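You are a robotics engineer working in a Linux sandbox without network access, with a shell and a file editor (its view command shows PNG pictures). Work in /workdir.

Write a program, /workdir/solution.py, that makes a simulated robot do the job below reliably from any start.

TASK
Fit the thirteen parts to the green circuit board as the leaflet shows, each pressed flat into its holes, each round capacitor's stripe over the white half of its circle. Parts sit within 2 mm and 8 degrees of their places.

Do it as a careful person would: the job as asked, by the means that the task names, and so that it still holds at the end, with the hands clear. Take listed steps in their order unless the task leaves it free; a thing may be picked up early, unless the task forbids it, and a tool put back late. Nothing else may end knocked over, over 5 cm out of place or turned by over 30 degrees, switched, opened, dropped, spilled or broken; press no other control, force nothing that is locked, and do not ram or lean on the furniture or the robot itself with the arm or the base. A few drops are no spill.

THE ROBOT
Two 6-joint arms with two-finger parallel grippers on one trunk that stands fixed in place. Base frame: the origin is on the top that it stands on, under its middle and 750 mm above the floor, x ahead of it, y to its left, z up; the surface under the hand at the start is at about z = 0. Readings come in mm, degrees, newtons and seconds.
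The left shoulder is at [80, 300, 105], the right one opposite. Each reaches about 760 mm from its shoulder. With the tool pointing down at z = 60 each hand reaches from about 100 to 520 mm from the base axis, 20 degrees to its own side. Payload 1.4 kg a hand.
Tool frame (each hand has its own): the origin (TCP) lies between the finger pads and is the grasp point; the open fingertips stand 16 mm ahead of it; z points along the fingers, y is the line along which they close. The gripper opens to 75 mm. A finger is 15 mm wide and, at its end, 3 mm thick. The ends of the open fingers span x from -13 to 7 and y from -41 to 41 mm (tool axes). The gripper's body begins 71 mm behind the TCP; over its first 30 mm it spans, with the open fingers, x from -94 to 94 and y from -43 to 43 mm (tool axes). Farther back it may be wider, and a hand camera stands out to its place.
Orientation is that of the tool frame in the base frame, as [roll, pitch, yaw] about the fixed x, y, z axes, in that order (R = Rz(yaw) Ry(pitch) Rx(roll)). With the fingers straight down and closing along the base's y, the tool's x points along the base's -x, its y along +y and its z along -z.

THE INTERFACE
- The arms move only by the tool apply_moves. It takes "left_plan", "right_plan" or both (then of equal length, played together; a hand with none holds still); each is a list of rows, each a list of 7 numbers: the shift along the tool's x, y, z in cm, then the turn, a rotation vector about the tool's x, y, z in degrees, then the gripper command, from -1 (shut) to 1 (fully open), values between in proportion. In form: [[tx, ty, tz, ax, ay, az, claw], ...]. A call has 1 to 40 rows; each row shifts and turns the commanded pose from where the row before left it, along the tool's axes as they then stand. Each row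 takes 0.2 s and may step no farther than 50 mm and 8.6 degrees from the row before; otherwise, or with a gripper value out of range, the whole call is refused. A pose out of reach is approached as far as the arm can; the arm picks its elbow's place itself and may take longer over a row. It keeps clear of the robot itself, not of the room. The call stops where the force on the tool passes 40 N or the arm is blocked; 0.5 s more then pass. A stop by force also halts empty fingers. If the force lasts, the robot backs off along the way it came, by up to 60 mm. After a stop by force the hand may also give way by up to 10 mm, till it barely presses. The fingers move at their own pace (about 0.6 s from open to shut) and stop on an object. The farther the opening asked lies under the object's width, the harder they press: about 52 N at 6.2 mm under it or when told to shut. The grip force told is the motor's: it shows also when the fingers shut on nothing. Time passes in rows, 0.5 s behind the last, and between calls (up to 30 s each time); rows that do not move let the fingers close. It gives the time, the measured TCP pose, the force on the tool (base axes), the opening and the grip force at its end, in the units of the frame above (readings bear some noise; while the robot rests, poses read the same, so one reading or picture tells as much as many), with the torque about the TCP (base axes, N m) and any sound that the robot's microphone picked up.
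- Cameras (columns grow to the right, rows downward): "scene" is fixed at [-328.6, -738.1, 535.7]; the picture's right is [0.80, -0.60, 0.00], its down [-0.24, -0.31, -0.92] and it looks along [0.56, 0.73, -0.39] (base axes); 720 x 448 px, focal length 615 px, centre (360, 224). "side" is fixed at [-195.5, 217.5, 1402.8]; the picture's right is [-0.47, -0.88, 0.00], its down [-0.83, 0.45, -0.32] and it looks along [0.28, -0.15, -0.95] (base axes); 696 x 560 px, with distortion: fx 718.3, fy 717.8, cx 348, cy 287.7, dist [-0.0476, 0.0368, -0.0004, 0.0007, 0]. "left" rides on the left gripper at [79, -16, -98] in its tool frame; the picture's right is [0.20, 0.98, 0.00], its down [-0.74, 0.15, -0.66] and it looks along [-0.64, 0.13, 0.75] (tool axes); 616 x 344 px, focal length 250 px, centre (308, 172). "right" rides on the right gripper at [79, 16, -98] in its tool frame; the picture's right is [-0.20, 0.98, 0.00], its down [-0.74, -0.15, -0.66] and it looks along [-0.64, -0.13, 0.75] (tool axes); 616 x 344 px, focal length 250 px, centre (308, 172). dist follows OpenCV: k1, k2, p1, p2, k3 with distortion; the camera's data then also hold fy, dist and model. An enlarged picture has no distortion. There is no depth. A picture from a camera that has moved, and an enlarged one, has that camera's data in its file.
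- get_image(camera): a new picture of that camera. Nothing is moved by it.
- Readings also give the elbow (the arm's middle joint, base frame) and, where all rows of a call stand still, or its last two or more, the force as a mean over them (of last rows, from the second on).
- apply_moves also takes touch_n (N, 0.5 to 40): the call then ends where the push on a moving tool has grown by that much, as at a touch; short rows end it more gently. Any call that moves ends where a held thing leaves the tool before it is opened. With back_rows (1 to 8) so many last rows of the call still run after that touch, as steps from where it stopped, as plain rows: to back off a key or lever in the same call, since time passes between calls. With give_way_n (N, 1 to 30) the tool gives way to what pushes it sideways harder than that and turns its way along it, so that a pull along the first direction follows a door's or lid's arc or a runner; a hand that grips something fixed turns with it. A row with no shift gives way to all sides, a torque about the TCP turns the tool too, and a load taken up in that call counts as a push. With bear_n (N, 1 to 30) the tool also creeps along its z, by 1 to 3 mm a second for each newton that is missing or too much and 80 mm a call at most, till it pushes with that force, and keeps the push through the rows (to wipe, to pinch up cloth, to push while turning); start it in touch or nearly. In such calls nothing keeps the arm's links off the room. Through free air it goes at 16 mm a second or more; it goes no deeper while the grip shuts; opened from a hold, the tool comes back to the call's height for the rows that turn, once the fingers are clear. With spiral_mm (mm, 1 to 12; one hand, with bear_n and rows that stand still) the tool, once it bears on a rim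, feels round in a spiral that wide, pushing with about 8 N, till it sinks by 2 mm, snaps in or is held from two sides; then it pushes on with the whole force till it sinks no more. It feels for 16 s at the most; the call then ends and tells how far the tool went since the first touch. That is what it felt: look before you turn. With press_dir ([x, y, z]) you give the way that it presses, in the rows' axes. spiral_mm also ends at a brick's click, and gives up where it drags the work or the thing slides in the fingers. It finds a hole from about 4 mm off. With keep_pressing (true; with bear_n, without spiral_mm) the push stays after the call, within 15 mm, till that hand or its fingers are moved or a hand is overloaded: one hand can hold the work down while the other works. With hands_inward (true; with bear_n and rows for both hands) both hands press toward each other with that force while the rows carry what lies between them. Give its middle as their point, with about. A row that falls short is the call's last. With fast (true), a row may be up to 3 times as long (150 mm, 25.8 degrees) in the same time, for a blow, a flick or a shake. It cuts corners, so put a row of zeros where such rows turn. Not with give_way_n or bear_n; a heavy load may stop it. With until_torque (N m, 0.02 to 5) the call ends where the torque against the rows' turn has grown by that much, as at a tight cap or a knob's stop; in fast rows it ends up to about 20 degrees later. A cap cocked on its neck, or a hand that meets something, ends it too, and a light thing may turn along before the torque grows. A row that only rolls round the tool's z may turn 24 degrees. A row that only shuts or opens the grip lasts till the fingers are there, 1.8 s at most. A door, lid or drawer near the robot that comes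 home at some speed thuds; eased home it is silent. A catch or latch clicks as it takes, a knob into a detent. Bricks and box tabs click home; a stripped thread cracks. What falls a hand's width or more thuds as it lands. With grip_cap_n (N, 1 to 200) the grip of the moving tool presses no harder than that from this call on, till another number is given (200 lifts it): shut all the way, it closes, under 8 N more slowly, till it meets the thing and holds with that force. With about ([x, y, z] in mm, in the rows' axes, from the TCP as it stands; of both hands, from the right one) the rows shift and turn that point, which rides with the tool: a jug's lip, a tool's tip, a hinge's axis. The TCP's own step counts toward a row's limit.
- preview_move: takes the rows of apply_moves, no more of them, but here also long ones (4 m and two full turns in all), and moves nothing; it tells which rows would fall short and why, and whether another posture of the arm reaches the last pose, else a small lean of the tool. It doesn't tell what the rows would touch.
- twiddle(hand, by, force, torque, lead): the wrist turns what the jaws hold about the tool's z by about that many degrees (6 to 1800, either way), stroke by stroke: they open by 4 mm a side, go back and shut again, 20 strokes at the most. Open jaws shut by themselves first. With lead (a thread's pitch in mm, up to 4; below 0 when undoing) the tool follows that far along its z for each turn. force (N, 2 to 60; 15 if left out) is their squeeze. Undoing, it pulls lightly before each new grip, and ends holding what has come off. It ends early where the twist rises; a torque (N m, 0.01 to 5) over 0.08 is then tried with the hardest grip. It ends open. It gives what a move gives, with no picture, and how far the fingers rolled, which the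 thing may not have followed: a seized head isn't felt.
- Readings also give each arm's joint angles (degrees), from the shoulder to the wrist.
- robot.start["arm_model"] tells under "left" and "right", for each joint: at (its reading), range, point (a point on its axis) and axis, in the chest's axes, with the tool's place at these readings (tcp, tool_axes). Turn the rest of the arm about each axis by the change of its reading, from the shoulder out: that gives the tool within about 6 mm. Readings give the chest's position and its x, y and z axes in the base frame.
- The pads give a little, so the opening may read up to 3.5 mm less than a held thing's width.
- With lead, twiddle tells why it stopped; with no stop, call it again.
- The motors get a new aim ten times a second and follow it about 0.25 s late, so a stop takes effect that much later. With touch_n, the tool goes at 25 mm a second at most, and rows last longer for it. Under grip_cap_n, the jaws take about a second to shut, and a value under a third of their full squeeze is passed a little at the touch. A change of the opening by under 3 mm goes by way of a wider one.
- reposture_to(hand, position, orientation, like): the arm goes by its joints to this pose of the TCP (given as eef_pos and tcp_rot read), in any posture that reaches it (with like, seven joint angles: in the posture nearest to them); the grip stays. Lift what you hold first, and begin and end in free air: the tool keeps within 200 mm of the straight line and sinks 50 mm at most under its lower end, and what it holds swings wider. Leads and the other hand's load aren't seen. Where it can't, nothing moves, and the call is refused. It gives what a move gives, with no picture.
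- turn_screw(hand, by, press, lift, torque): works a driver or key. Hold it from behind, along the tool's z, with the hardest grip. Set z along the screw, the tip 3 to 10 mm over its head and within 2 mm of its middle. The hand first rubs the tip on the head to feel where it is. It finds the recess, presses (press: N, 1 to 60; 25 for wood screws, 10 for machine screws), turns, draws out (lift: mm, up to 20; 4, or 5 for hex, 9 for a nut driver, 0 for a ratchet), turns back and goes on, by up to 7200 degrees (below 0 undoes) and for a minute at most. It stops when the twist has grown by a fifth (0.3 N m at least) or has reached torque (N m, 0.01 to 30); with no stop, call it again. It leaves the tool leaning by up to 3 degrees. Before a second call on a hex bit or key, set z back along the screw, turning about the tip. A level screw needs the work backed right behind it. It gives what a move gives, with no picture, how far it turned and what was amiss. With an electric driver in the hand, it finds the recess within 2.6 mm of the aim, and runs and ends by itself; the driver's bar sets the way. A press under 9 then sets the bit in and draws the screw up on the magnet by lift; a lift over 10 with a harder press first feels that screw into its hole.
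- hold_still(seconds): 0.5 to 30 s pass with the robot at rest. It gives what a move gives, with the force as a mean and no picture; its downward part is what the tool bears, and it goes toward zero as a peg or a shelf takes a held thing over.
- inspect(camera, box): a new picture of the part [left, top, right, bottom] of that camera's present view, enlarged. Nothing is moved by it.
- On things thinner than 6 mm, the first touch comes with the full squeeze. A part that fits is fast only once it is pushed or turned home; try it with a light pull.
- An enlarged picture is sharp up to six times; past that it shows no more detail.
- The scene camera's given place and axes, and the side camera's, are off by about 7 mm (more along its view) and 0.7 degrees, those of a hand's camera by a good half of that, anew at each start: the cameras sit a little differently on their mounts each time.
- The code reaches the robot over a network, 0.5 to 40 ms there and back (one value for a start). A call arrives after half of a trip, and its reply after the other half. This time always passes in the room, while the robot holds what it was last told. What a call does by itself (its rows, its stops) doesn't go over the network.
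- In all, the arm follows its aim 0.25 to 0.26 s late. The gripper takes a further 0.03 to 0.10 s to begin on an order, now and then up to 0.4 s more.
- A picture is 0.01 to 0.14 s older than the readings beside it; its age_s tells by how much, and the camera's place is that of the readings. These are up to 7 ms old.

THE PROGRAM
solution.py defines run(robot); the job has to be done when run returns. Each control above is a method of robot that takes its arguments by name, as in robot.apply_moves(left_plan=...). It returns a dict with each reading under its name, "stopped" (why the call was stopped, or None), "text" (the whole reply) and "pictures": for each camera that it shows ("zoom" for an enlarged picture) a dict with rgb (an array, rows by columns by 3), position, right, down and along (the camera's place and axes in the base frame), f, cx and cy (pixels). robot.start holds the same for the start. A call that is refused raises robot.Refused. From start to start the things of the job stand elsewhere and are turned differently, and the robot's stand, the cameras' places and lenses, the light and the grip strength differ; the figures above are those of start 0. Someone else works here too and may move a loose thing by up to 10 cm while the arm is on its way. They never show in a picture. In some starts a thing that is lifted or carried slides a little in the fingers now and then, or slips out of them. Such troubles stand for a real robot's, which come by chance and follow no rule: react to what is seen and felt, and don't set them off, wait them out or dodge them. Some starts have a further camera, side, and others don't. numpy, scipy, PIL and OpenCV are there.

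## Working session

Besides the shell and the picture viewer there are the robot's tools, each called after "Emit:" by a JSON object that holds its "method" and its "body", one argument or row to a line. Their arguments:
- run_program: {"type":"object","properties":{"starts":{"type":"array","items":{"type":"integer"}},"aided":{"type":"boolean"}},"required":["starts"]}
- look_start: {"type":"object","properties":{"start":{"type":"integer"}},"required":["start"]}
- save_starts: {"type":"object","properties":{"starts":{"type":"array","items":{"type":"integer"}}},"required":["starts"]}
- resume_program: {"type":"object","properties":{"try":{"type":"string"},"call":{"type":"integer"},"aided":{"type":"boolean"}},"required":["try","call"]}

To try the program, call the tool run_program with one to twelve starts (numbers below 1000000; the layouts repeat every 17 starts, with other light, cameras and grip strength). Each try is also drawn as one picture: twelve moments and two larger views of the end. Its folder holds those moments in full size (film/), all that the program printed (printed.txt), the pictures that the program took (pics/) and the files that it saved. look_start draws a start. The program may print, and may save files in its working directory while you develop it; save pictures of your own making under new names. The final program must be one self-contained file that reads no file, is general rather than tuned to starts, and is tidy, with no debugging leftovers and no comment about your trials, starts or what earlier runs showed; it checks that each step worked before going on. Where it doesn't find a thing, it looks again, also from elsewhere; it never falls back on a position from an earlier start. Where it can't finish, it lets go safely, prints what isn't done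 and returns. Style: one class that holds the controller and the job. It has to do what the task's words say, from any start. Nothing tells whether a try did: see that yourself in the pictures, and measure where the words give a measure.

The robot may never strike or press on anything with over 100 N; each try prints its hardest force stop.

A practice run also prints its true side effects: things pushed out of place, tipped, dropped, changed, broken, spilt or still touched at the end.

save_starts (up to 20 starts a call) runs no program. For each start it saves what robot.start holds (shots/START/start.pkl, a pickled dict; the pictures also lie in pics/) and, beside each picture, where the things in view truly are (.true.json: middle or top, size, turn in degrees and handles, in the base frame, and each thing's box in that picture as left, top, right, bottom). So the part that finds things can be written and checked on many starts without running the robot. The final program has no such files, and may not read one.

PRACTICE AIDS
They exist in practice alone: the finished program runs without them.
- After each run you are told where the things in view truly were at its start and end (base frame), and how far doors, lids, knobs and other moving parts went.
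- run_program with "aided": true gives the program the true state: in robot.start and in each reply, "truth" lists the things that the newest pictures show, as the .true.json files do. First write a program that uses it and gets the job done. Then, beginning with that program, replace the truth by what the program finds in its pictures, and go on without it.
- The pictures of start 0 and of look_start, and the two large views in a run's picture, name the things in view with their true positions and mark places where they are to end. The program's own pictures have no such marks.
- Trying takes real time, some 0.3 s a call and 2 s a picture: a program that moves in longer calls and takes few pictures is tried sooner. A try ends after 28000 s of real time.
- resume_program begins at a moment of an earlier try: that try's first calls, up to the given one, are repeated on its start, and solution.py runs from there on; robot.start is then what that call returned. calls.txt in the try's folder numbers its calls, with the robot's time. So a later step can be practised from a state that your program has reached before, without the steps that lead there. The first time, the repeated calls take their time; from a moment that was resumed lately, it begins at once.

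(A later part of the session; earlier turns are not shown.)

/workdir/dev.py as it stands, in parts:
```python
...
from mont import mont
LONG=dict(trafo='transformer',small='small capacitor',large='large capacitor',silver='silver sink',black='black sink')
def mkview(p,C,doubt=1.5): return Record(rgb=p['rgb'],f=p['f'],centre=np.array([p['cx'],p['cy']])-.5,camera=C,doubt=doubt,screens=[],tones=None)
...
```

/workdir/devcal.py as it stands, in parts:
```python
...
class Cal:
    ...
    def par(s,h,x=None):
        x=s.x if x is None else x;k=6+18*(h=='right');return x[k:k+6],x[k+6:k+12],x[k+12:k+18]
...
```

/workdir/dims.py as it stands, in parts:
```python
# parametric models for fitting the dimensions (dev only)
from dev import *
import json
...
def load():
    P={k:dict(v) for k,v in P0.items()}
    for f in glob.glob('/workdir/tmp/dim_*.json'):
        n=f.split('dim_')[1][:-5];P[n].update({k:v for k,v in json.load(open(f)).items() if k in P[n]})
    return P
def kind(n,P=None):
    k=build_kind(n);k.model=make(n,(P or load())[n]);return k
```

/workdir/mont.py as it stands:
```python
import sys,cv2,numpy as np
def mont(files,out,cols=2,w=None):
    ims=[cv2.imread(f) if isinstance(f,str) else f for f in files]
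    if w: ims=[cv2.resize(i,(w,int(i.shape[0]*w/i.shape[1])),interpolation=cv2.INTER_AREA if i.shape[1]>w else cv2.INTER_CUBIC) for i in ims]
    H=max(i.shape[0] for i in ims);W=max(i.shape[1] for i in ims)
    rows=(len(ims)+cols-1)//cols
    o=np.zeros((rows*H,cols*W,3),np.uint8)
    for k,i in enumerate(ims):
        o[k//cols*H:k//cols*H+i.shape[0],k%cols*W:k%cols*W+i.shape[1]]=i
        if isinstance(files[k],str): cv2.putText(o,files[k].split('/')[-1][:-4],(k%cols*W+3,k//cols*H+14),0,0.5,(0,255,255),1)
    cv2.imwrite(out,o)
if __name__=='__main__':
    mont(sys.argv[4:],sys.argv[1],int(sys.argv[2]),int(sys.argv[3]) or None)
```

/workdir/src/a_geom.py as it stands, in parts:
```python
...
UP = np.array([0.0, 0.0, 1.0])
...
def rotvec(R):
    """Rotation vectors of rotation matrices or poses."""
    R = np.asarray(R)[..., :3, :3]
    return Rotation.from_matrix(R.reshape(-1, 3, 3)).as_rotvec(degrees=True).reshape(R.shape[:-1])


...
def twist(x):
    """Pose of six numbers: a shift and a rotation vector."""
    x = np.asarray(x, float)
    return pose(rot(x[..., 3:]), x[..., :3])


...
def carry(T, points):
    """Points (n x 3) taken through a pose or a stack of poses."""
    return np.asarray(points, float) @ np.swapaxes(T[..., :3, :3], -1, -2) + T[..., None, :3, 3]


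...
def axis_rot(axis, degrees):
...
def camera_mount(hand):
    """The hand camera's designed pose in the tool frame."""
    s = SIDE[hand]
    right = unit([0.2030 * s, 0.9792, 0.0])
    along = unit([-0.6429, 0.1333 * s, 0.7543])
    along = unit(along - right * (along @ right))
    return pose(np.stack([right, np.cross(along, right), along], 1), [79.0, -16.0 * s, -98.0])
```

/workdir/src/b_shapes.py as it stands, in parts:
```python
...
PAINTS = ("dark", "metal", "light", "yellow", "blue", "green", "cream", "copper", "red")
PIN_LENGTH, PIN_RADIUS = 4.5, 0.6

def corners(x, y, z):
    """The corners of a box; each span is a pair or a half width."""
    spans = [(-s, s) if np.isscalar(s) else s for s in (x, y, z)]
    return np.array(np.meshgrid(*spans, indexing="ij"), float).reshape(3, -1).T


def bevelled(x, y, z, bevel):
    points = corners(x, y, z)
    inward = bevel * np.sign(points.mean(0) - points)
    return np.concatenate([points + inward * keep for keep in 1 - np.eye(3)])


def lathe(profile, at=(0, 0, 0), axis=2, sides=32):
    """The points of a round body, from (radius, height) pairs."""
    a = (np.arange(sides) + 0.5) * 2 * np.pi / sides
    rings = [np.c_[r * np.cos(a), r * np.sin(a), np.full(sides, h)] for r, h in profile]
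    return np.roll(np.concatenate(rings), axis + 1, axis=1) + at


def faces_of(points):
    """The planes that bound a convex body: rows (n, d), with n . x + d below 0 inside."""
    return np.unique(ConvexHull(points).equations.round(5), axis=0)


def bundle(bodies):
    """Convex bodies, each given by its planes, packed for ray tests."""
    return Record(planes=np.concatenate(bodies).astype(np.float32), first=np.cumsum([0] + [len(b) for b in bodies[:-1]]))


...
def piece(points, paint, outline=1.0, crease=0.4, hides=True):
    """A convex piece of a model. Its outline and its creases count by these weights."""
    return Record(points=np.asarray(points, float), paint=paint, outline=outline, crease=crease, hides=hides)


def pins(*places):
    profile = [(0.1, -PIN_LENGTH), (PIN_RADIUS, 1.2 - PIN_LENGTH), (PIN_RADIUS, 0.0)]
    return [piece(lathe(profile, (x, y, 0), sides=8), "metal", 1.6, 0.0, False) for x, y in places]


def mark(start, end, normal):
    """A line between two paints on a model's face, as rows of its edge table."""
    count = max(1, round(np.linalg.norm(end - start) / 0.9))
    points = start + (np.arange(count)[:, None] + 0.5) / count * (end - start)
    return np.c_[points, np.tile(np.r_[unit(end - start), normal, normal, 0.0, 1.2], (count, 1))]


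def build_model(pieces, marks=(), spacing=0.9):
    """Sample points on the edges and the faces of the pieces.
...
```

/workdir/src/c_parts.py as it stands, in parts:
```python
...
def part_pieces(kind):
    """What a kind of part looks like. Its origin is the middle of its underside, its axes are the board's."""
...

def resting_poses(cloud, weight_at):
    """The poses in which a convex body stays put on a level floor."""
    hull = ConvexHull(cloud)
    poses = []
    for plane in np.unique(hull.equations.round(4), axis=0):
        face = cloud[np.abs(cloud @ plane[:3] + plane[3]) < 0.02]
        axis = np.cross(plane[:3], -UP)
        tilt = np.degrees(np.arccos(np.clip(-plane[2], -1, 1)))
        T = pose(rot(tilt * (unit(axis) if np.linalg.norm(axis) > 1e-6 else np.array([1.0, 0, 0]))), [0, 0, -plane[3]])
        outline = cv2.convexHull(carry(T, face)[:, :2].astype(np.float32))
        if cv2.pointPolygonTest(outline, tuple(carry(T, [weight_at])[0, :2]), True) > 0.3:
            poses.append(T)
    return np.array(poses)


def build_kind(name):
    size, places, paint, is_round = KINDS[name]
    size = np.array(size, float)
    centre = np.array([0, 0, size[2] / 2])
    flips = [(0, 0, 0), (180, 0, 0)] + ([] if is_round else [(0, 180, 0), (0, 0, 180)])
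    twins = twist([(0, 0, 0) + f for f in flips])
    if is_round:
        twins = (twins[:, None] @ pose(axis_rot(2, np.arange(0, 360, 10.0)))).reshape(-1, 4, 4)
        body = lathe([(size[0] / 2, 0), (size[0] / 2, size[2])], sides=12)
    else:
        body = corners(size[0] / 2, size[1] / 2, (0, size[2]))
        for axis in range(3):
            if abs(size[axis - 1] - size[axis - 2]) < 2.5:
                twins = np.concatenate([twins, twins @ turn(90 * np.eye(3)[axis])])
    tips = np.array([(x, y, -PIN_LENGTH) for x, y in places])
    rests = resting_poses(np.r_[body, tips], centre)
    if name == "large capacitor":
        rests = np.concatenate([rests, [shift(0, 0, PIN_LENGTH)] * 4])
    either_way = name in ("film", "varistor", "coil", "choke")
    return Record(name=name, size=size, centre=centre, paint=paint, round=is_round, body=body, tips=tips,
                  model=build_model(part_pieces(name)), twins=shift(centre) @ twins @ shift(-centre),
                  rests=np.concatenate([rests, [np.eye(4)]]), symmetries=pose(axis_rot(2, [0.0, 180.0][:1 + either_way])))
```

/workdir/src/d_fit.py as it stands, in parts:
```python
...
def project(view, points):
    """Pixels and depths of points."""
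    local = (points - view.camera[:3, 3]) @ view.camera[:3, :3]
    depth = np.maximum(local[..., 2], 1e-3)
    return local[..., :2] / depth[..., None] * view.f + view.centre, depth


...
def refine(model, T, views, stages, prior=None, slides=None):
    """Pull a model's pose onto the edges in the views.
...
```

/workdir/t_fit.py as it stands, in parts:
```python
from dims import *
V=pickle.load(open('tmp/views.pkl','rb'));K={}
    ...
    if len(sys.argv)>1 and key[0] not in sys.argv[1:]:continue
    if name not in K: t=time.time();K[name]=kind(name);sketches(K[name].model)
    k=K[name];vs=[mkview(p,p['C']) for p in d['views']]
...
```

View /workdir/tmp/a.png

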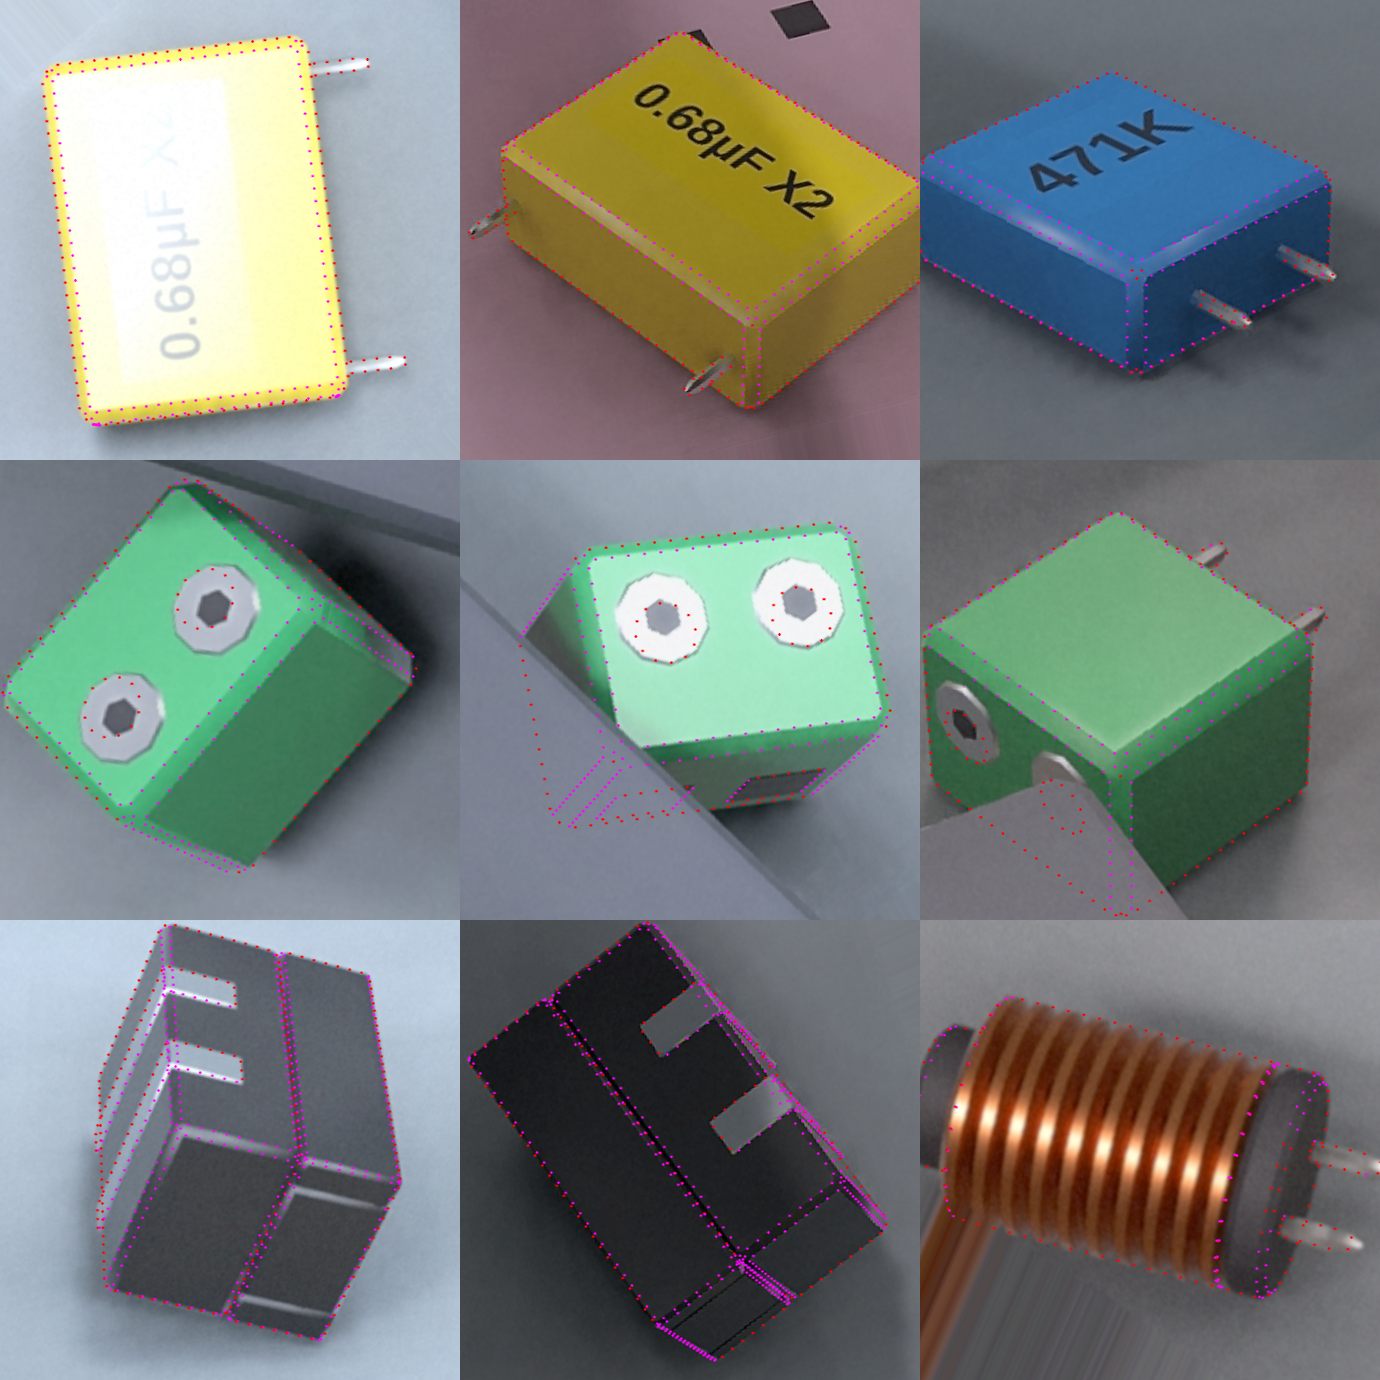

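View /workdir/tmp/b.png

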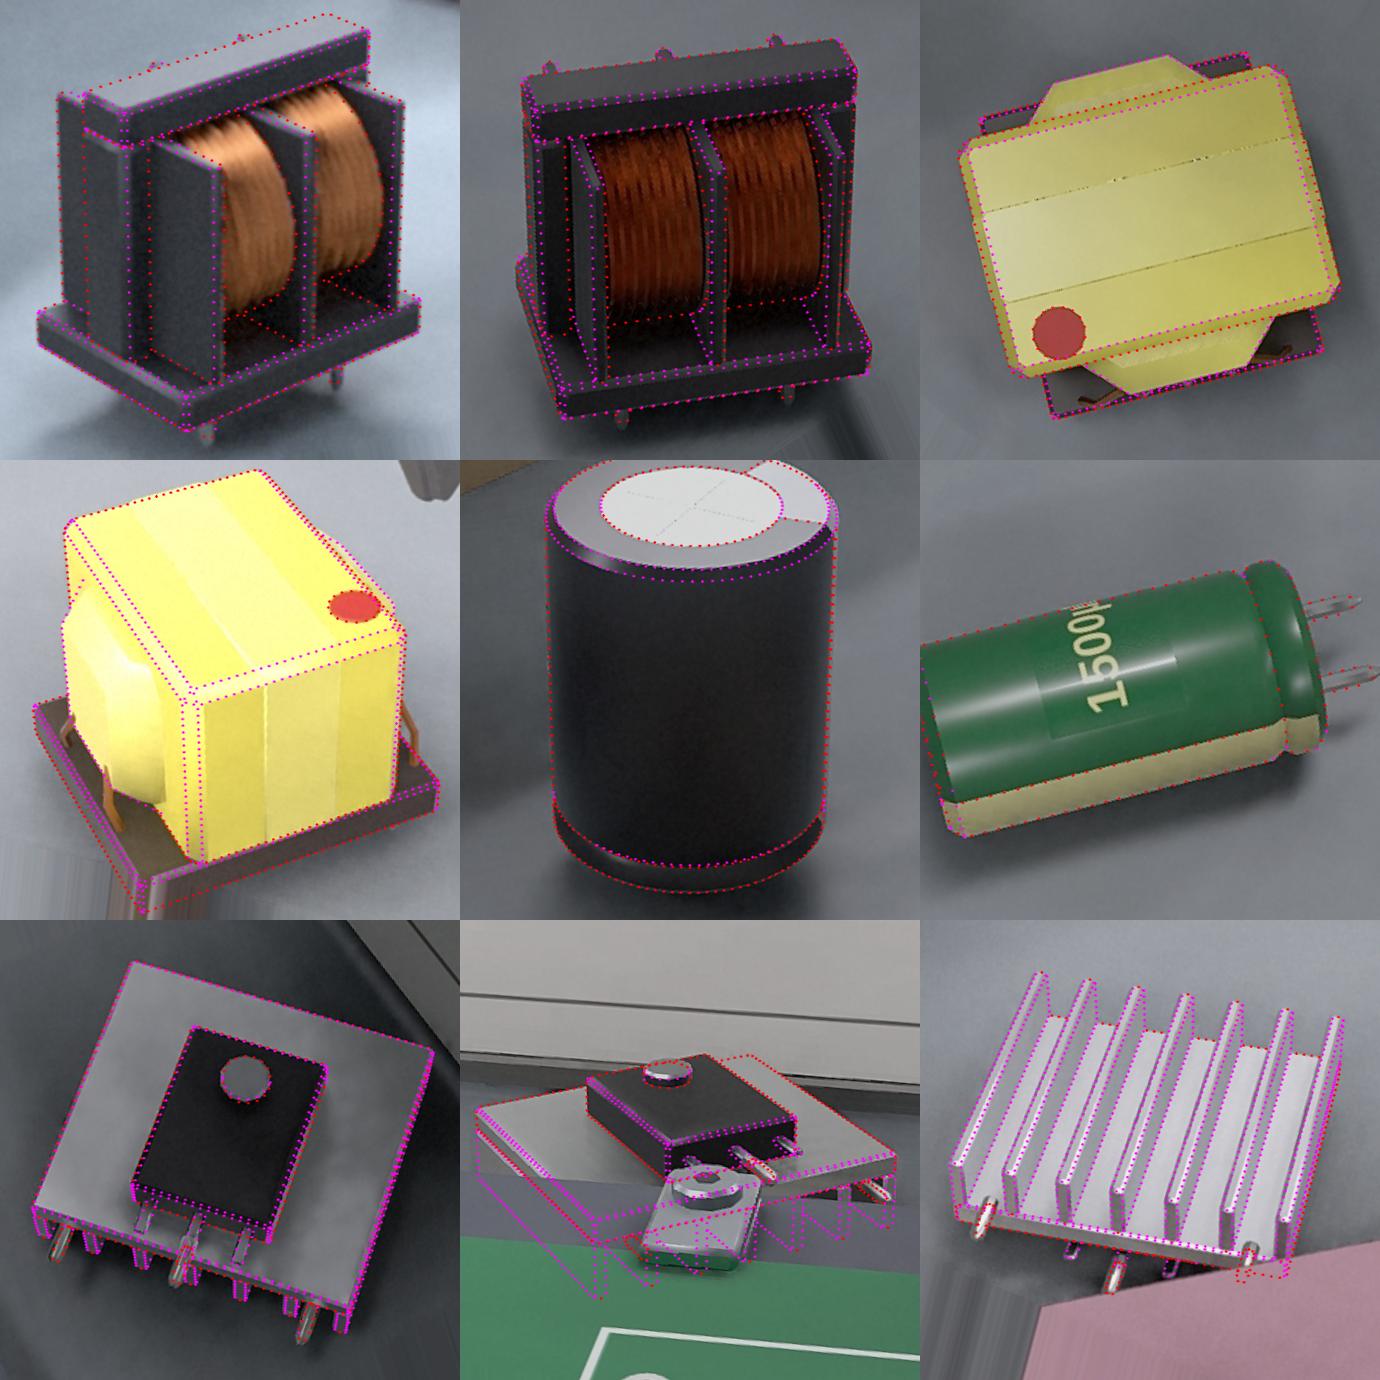

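```bash
cd /workdir && sed -i 's/PIN_LENGTH, PIN_RADIUS = 4.5, 0.6/PIN_LENGTH, PIN_RADIUS = 4.7, 0.48/' src/b_shapes.py && python3 - <<'E'
s=open('/workdir/src/c_parts.py').read()
tail=s[s.index("def resting_poses"):].replace("build_model(part_pieces(name))","part_model(name)")
head='''

# ---------------------------------------------------------------- the parts and the fingers

# For each kind: the size of its body, its pins, the paint that marks it out, and whether it is round.
# A part's origin is the middle of its underside; fitted, its axes are the board's.
KINDS = {"terminal": ((12, 16, 15), ((-2, -3.8), (-2, 3.8)), "green", False),
         "inlet": ((16, 24, 15), ((5, -4.3), (5, 4.3)), "dark", False),
         "varistor": ((8, 18, 20), ((0, -3.8), (0, 3.8)), "blue", False),
         "film capacitor": ((10, 26, 19), ((0, -11), (0, 11)), "yellow", False),
         "coil": ((13.2, 13.2, 22), ((-3, 0), (3, 0)), "copper", True),
         "choke": ((24, 18, 23.5), ((-6.5, -5), (6.5, -5), (-6.5, 5), (6.5, 5)), "copper", False),
         "small capacitor": ((12.6, 12.6, 25), ((-2.5, 0), (2.5, 0)), "green", True),
         "transformer": ((36, 38, 30), ((-8, 15), (8, 15), (-13, -15), (13, -15)), "yellow", False),
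         "large capacitor": ((25, 25, 32), ((-5, 0), (5, 0)), "dark", True),
         "silver heat sink": ((36, 14, 32), ((-14, 1), (14, 1), (0, -4.6)), "metal", False),
         "black heat sink": ((36, 14, 32), ((-14, 1), (14, 1), (0, -4.6)), "dark", False)}
STRIPE = 36.0


def capacitor_model(radius, height, disc, sleeve, stripe, legs):
    """A can with a crimped rim and a bright lid, its stripe toward -x."""
    can = [(radius - 0.55, 2.75), (radius, 3.6), (radius, height - 0.75), (radius - 0.75, height)]
    rim = [(radius - 0.75, 0.0), (radius, 0.75), (radius, 2.0), (radius - 0.55, 2.75)]
    pieces = [piece(lathe(can), sleeve), piece(lathe(rim), sleeve, crease=0.0),
              piece(lathe([(disc, height - 1), (disc, height + 0.15)]), "light", 1.2, 1.2, False)]
    marks = []
    for out in axis_rot(2, [180 - STRIPE, 180 + STRIPE])[:, :, 0]:
        side, lid = out * (radius + 0.1), UP * (height + 0.1)
        marks += [mark(side + 3.8 * UP, side + (height - 0.8) * UP, out), mark(lid + disc * out, lid + (radius - 0.8) * out, UP)]
    model = build_model(pieces + legs, marks)
    x, y, z = model.spots[:, :3].T
    out = np.hypot(x, y)
    model.spots[(x < -out * np.cos(np.radians(STRIPE))) & (out > disc) & (z > 0.2), 7] = PAINTS.index(stripe)
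    return model


def part_model(name):
    """What a kind of part looks like."""
    legs, paint = pins(*KINDS[name][1]), KINDS[name][2]
    if name == "small capacitor":
        return capacitor_model(6.4, 25.2, 4.0, paint, "cream", legs)
    if name == "large capacitor":
        return capacitor_model(12.5, 32.1, 7.8, paint, "light", legs)
    if name == "film capacitor":
        pieces = [piece(bevelled(5.02, 13.05, (0, 19.35), 0.8), paint)]
    elif name == "varistor":
        pieces = [piece(bevelled(4.02, 9.04, (0, 20.35), 0.8), paint)]
    elif name == "terminal":
        pieces = [piece(bevelled(6.04, 8.05, (0, 15.3), 0.8), paint)]
        for y in (-3.83, 3.83):
            pieces += [piece(lathe([(2.5, 14.5), (2.5, 15.6)], (-2, y, 0), sides=12), "metal", 1.2, 1.2, False),
                       piece(corners((5, 6.15), (y - 2.2, y + 2.2), (2.5, 8.1)), "dark", 1.2, 1.2, False)]
    elif name == "inlet":
        pieces = [piece(bevelled((-1, 8.03), 12.05, (0, 15.2), 0.5), paint),
                  piece(bevelled((-8.03, -1), 12.05, (0, 15.2), 0.25), paint),
                  piece(corners((-8.1, -7), 10.1, (3.0, 13.0)), paint, 0.7, 0.7, False)]
        pieces += [piece(corners((3, 8.25), (y - 1.45, y + 1.45), (0, 15.4)), "metal", 1.2, 0.3, False) for y in (-4.3, 4.3)]
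    elif name == "choke":
        pieces = [piece(bevelled(12.03, 9.03, (0, 3.2), 0.3), "dark"), piece(bevelled(12.1, 2.5, (20.5, 23.55), 0.3), "dark")]
        pieces += [piece(corners((x - 0.5, x + 0.5), 9, (3.2, 20.4)), "dark", 0.7, 0.2) for x in (-8.8, 0, 8.8)]
        pieces += [piece(lathe([(8.1, x - 3.9), (8.1, x + 3.9)], (0, 0, 11.8), 0, 24), paint) for x in (-4.4, 4.4)]
        pieces += [piece(corners((x - 1.2, x + 1.2), 2.5, (3.2, 20.5)), "dark", 0.7, 0.3) for x in (-10.7, 10.7)]
    elif name == "transformer":
        pieces = [piece(bevelled(17, 19, (0, 4.8), 0.4), "dark"), piece(bevelled(18, 13, (4.8, 30.1), 1.2), paint),
                  piece(np.r_[corners(11.1, 12.4, (7, 26.8)), corners(6.5, 17.6, (10, 24))], paint, 0.4, 0.0),
                  piece(lathe([(2.8, 29), (2.8, 30.3)], (-12, -9.25, 0), sides=16), "red", 3.0, 3.0, False)]
    elif name == "coil":
        pieces = [piece(lathe([(6.15, 0), (6.55, 0.4), (6.55, 2.7)]), "dark"),
                  piece(lathe([(6.5, 2.7), (6.5, 18.7)]), paint, crease=0.1),
                  piece(lathe([(4.1, 18.7), (4.1, 21.35), (3.6, 21.85)], sides=24), "dark")]
    else:
        pieces = [piece(bevelled(18, (-2.2, 0.6), (0, 32.15), 0.2), paint), piece(bevelled(7.8, (-6.9, -2.2), (4, 24.2), 0.3), "dark"),
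                  piece(lathe([(2.6, -7.9), (2.6, -6.9)], (0, 0, 19.4), 1, 16), "metal", hides=False)]
        pieces += [piece(corners((x - 0.6, x + 0.6), (0.6, 6.85), (0, 32.15)), paint, 0.5, 0.15) for x in np.linspace(-17.4, 17.4, 7)]
        pieces += [piece(corners((x - 0.5, x + 0.5), (-4.9, -4.3), (0, 4)), "metal", 0.4, 0.0, False) for x in (-5.4, 0, 5.4)]
    return build_model(pieces + legs)


'''
tail=tail.replace('("film", "varistor"','("film capacitor", "varistor"')
fing='''

# Cuts through a finger from its tip back: z, least and most x, and y of its inner and outer face beyond half the opening.
FINGER = np.array([(16.0, -6.5, 6.0, 0.0, 2.2), (1.0, -20.0, 6.2, 0.2, 4.4), (-11.0, -31.0, 6.4, 0.7, 6.6),
                   (-30.0, -50.0, 6.6, 1.8, 14.0), (-43.0, -70.0, 6.8, 2.6, 20.0), (-52.0, -94.0, 7.0, 3.2, 24.0),
                   (-70.0, -94.0, 7.0, 4.0, 24.0)])


def finger_points(width, side, cuts):
    return np.array([(x, side * (width / 2 + y), z) for z, *spans in FINGER[cuts] for x in spans[:2] for y in spans[2:]])


def finger_screen(width):
    """The fingers and the gripper's body as they hide things, in the tool frame."""
    bodies = [finger_points(width, side, cuts) for side in (-1, 1) for cuts in ([0, 1, 2], [2, 3], [3, 4, 5, 6])]
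    return bundle([faces_of(b) for b in bodies + [corners((-94, 7), 43, (-95, -62))]])
'''
open('/workdir/src/c_parts.py','w').write(head+tail+fing)
s=open('/workdir/dev.py').read()
s=s.replace("silver='silver sink',black='black sink'","silver='silver heat sink',black='black heat sink',film='film capacitor'");open('/workdir/dev.py','w').write(s)
s=open('/workdir/t_fit.py').read()
s=s.replace("from dims import *","from dev import *").replace("K[name]=kind(name)","K[name]=build_kind(name)");open('/workdir/t_fit.py','w').write(s)
E
export OMP_NUM_THREADS=1; python3 t_fit.py | cut -c1-30,55- | awk '{printf "%s %s %s | %s %s %s %s\n",$1,$2,$3,$(NF-6),$(NF-4),$(NF-2),$NF}' | paste - - - 
cat > fing.py <<'E'
from dev import *
import devcal
D=pickle.load(open('runs/010_start2/log.pkl','rb'));L=D['log']
x,B0,obs=pickle.load(open('runs/008_start2/log.pkl','rb'))['start']['cal'];cal=devcal.Cal(B0);cal.x=x
ims=[]
for l in L:
    if l['tag'][0]=='ownz' and l['tag'][1] in(1,-.8):
        h=l['cam'];w=l['read'][h+'_gripper_width'];C=camera_mount(h)@twist(cal.par(h)[0]);v=mkview(l['pic'],C)
        im=(255*(v.rgb[:,:,::-1]/255.)**.6).astype(np.uint8).copy();im=cv2.resize(im,None,fx=1.12,fy=1.12)
        for s in(-1,1):
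            P=finger_points(w,s,list(range(6))).reshape(-1,4,3);U=(project(v,P)[0]+.5)*1.12-.5
            for k in range(4):cv2.polylines(im,[np.round(U[:,k]*16).astype(np.int32)],False,(0,0,255) if k>1 else (0,255,255),1,cv2.LINE_AA,4)
        ims.append(im)
mont(ims,'tmp/a.png',2)
E
python3 fing.py
```

```text
('inlet', '0', 0) | 0.74 0.52 881 96	('film', '0', 1) | 0.79 0.93 910 104	('varistor', '0', 2) | 0.73 0.82 609 110
('choke', '0', 3) | 0.60 0.72 870 825	('large', '0', 4) | 0.73 0.43 944 271	('silver', '0', 5) | 0.57 0.10 655 116
('trafo', '0', 6) | 0.55 0.68 1275 255	('black', '0', 7) | 0.64 0.93 1604 84	('terminal', '0', 8) | 0.61 0.51 389 64
('coil', '0', 9) | 0.67 0.71 432 25	('small', '0', 10) | 0.65 0.48 449 57	('small', '0', 11) | 0.83 0.48 634 189
('inlet', '1', 0) | 0.78 0.73 1088 77	('film', '1', 1) | 0.77 0.57 652 115	('varistor', '1', 2) | 0.79 0.81 688 146
('choke', '1', 3) | 0.63 0.80 1000 911	('large', '1', 4) | 0.77 0.36 1020 241	('silver', '1', 5) | 0.62 0.30 988 477
('trafo', '1', 6) | 0.67 0.82 1722 306	('small', '1', 10) | 0.81 0.66 645 258	('small', '1', 12) | 0.80 0.59 665 245
('black', '1', 7) | 0.61 0.95 1284 119	('terminal', '1', 8) | 0.56 0.59 348 102	('coil', '1', 9) | 0.71 0.85 497 276
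('small', '1', 11) | 0.65 0.29 410 217	('inlet', '2', 0) | 0.75 0.48 880 107	('film', '2', 1) | 0.78 0.99 810 90
('varistor', '2', 2) | 0.79 0.92 654 114	('choke', '2', 3) | 0.64 0.72 909 832	('large', '2', 4) | 0.72 0.48 927 177
('silver', '2', 5) | 0.67 0.19 1046 108	('trafo', '2', 6) | 0.62 0.76 1495 291	('coil', '2', 9) | 0.70 0.84 470 232
('black', '2', 7) | 0.57 0.91 1271 105	('terminal', '2', 8) | 0.65 0.86 469 92	('small', '2', 10) | 0.80 0.58 689 119
('small', '2', 11) | 0.78 0.63 639 175	('small', '2', 12) | 0.77 0.54 535 116	
```

View /workdir/tmp/a.png

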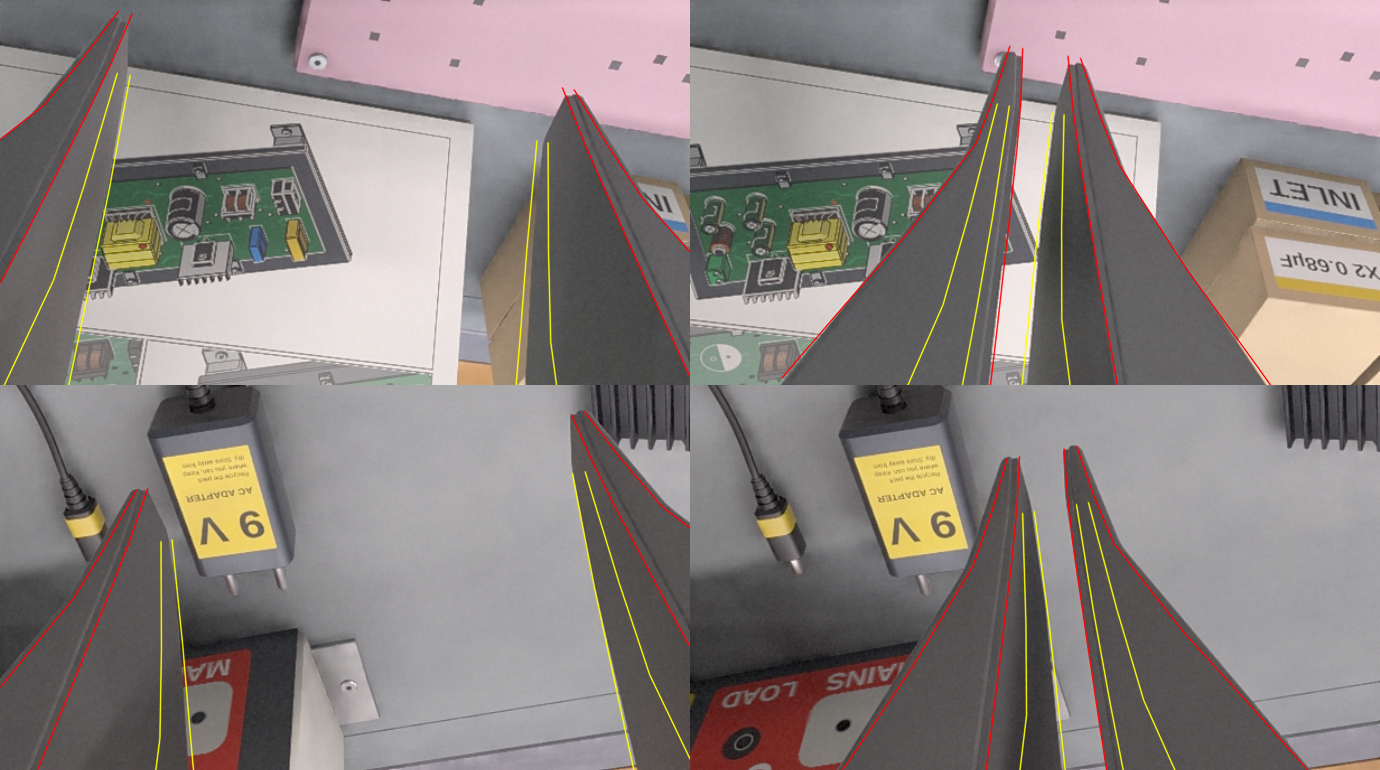

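```bash
cd /workdir && cat >> src/c_parts.py <<'E'


def finger_model(width):
    """The outline of the fingers' ends, in the tool frame."""
    model = build_model([piece(finger_points(width, side, cuts), "dark", 1.0, 0.0) for side in (-1, 1) for cuts in ([0, 1, 2], [2, 3])])
    e = model.edges
    model.edges = e[(e[:, 2] > 15.9) | ((np.abs(e[:, 5]) > 0.3) & (e[:, 2] > -26))]
    model.edges[model.edges[:, 2] > 15.9, 12] *= 4
    model.middle = np.array([0.0, 0.0, 10.0])
    return model
E
cat > fing2.py <<'E'
from dev import *
import dev
D=pickle.load(open('runs/010_start2/log.pkl','rb'));L=[l for l in D['log'] if l['tag'][0]=='ownz' and l['tag'][1]>-1]
S=[[l['cam'],l['read'][l['cam']+'_gripper_width'],mkview(l['pic'],camera_mount(l['cam']),.01),np.eye(4)] for l in L]
info=np.diag([1/25.]*3+[1/.3**2]*3)
def ev(st,keep):
    tot=0;M={}
    for s in S:
        m=M.setdefault(s[1],None) or finger_model(s[1]);M[s[1]]=m;f=refine(m,s[3],[s[2]],st,(np.eye(4),info));tot+=f.support
        if keep:s[3]=f.pose
    return tot/len(S)
def show():
    for s in S: print(s[0],s[1],carry(s[3],[[0,0,12]])[0]-[0,0,12],rotvec(s[3]))
print(ev(((5,2.5,1.5),)+WIDE+FINE,True));show()
for it in range(2):
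  for i in range(4):
    for j in range(5):
        if (i,j) in((0,0),(0,2),(0,3),(3,0),(1,0)):continue
        v0=dev.FINGER[i,j];r=[]
        for d in(0,-.6,-.3,-.15,.15,.3,.6):
            dev.FINGER[i,j]=v0+d;r.append((ev(((.8,.2,.13),),False)+.001*(d==0),d))
        dev.FINGER[i,j]=v0+max(r)[1];ev(FINE,True)
  print(ev(FINE,True));print(dev.FINGER[:4])
show()
E
python3 fing2.py
```

```text
0.7129192469887345
left 74.9 [ 1.78  0.69 -4.13] [-0.17 -0.13 -0.37]
left 56.2 [ 1.52  0.82 -3.55] [-0.14 -0.01 -0.34]
left 38.2 [ 1.42  0.75 -4.18] [ 0.39 -0.12 -0.47]
left 19.1 [ 4.   -0.12 -7.86] [ 0.3  -0.23 -0.68]
left 7.9 [ 3.16  0.46 -6.33] [ 0.32 -0.15 -0.52]
right 74.9 [-2.25  1.31 -1.41] [ 0.37 -0.4  -0.2 ]
right 56.2 [-2.34  1.21 -0.92] [ 0.38 -0.02 -0.17]
right 38.2 [-2.53  1.19 -0.95] [ 0.36 -0.47 -0.12]
right 19.1 [-0.42  1.96 -4.62] [ 0.01 -0.61  0.22]
right 7.9 [ 2.3   2.25 -8.09] [-0.14 -0.04  0.06]
0.7467431161291055
[[ 16.    -5.9    6.     0.     2.2 ]
 [  1.   -20.6    6.2    0.05   4.4 ]
 [-11.6  -30.4    6.4    0.7    6.6 ]
 [-30.   -49.4    6.6    1.8   14.  ]]
0.7675508253786133
[[ 16.    -5.9    6.     0.     1.6 ]
 [  1.   -20.     6.35   0.05   4.4 ]
 [-12.2  -30.4    6.4    0.7    6.6 ]
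 [-30.   -48.8    6.6    1.8   14.  ]]
left 74.9 [ 2.06  0.68 -3.99] [-0.23  0.02 -0.46]
left 56.2 [ 1.78  0.8  -3.45] [-0.2   0.04 -0.43]
left 38.2 [ 1.89  0.79 -3.91] [ 0.28  0.23 -0.21]
left 19.1 [ 4.99 -0.29 -8.37] [-0.01 -0.02 -0.65]
left 7.9 [ 4.68  0.16 -7.73] [ 0.17  0.   -0.5 ]
right 74.9 [-1.94  1.32 -1.29] [ 0.4  -0.14 -0.12]
right 56.2 [-2.24  1.2  -0.88] [ 0.36 -0.19 -0.21]
right 38.2 [-2.06  1.18 -0.71] [ 0.4  -0.03 -0.19]
right 19.1 [-1.49  1.28 -1.24] [ 0.44 -0.09 -0.11]
right 7.9 [ 0.53  1.63 -3.84] [ 0.49 -0.11  0.13]
```

```bash
cd /workdir; ls; wc -l src/*
```

```text
__pycache__
ba0.py
brd0.py
dev.py
devcal.py
dims.py
fing.py
fing2.py
fr.py
ho.py
hyst.py
kfit.py
kfit2.py
kin.py
mont.py
optdim.py
pics
por.py
rig.py
runs
shots
solution.py
src
start0
t_fit.py
tmp
views.py
vis0.py
  177 src/a_geom.py
  102 src/b_shapes.py
  142 src/c_parts.py
  132 src/d_fit.py
  210 src/e_search.py
  763 total
```

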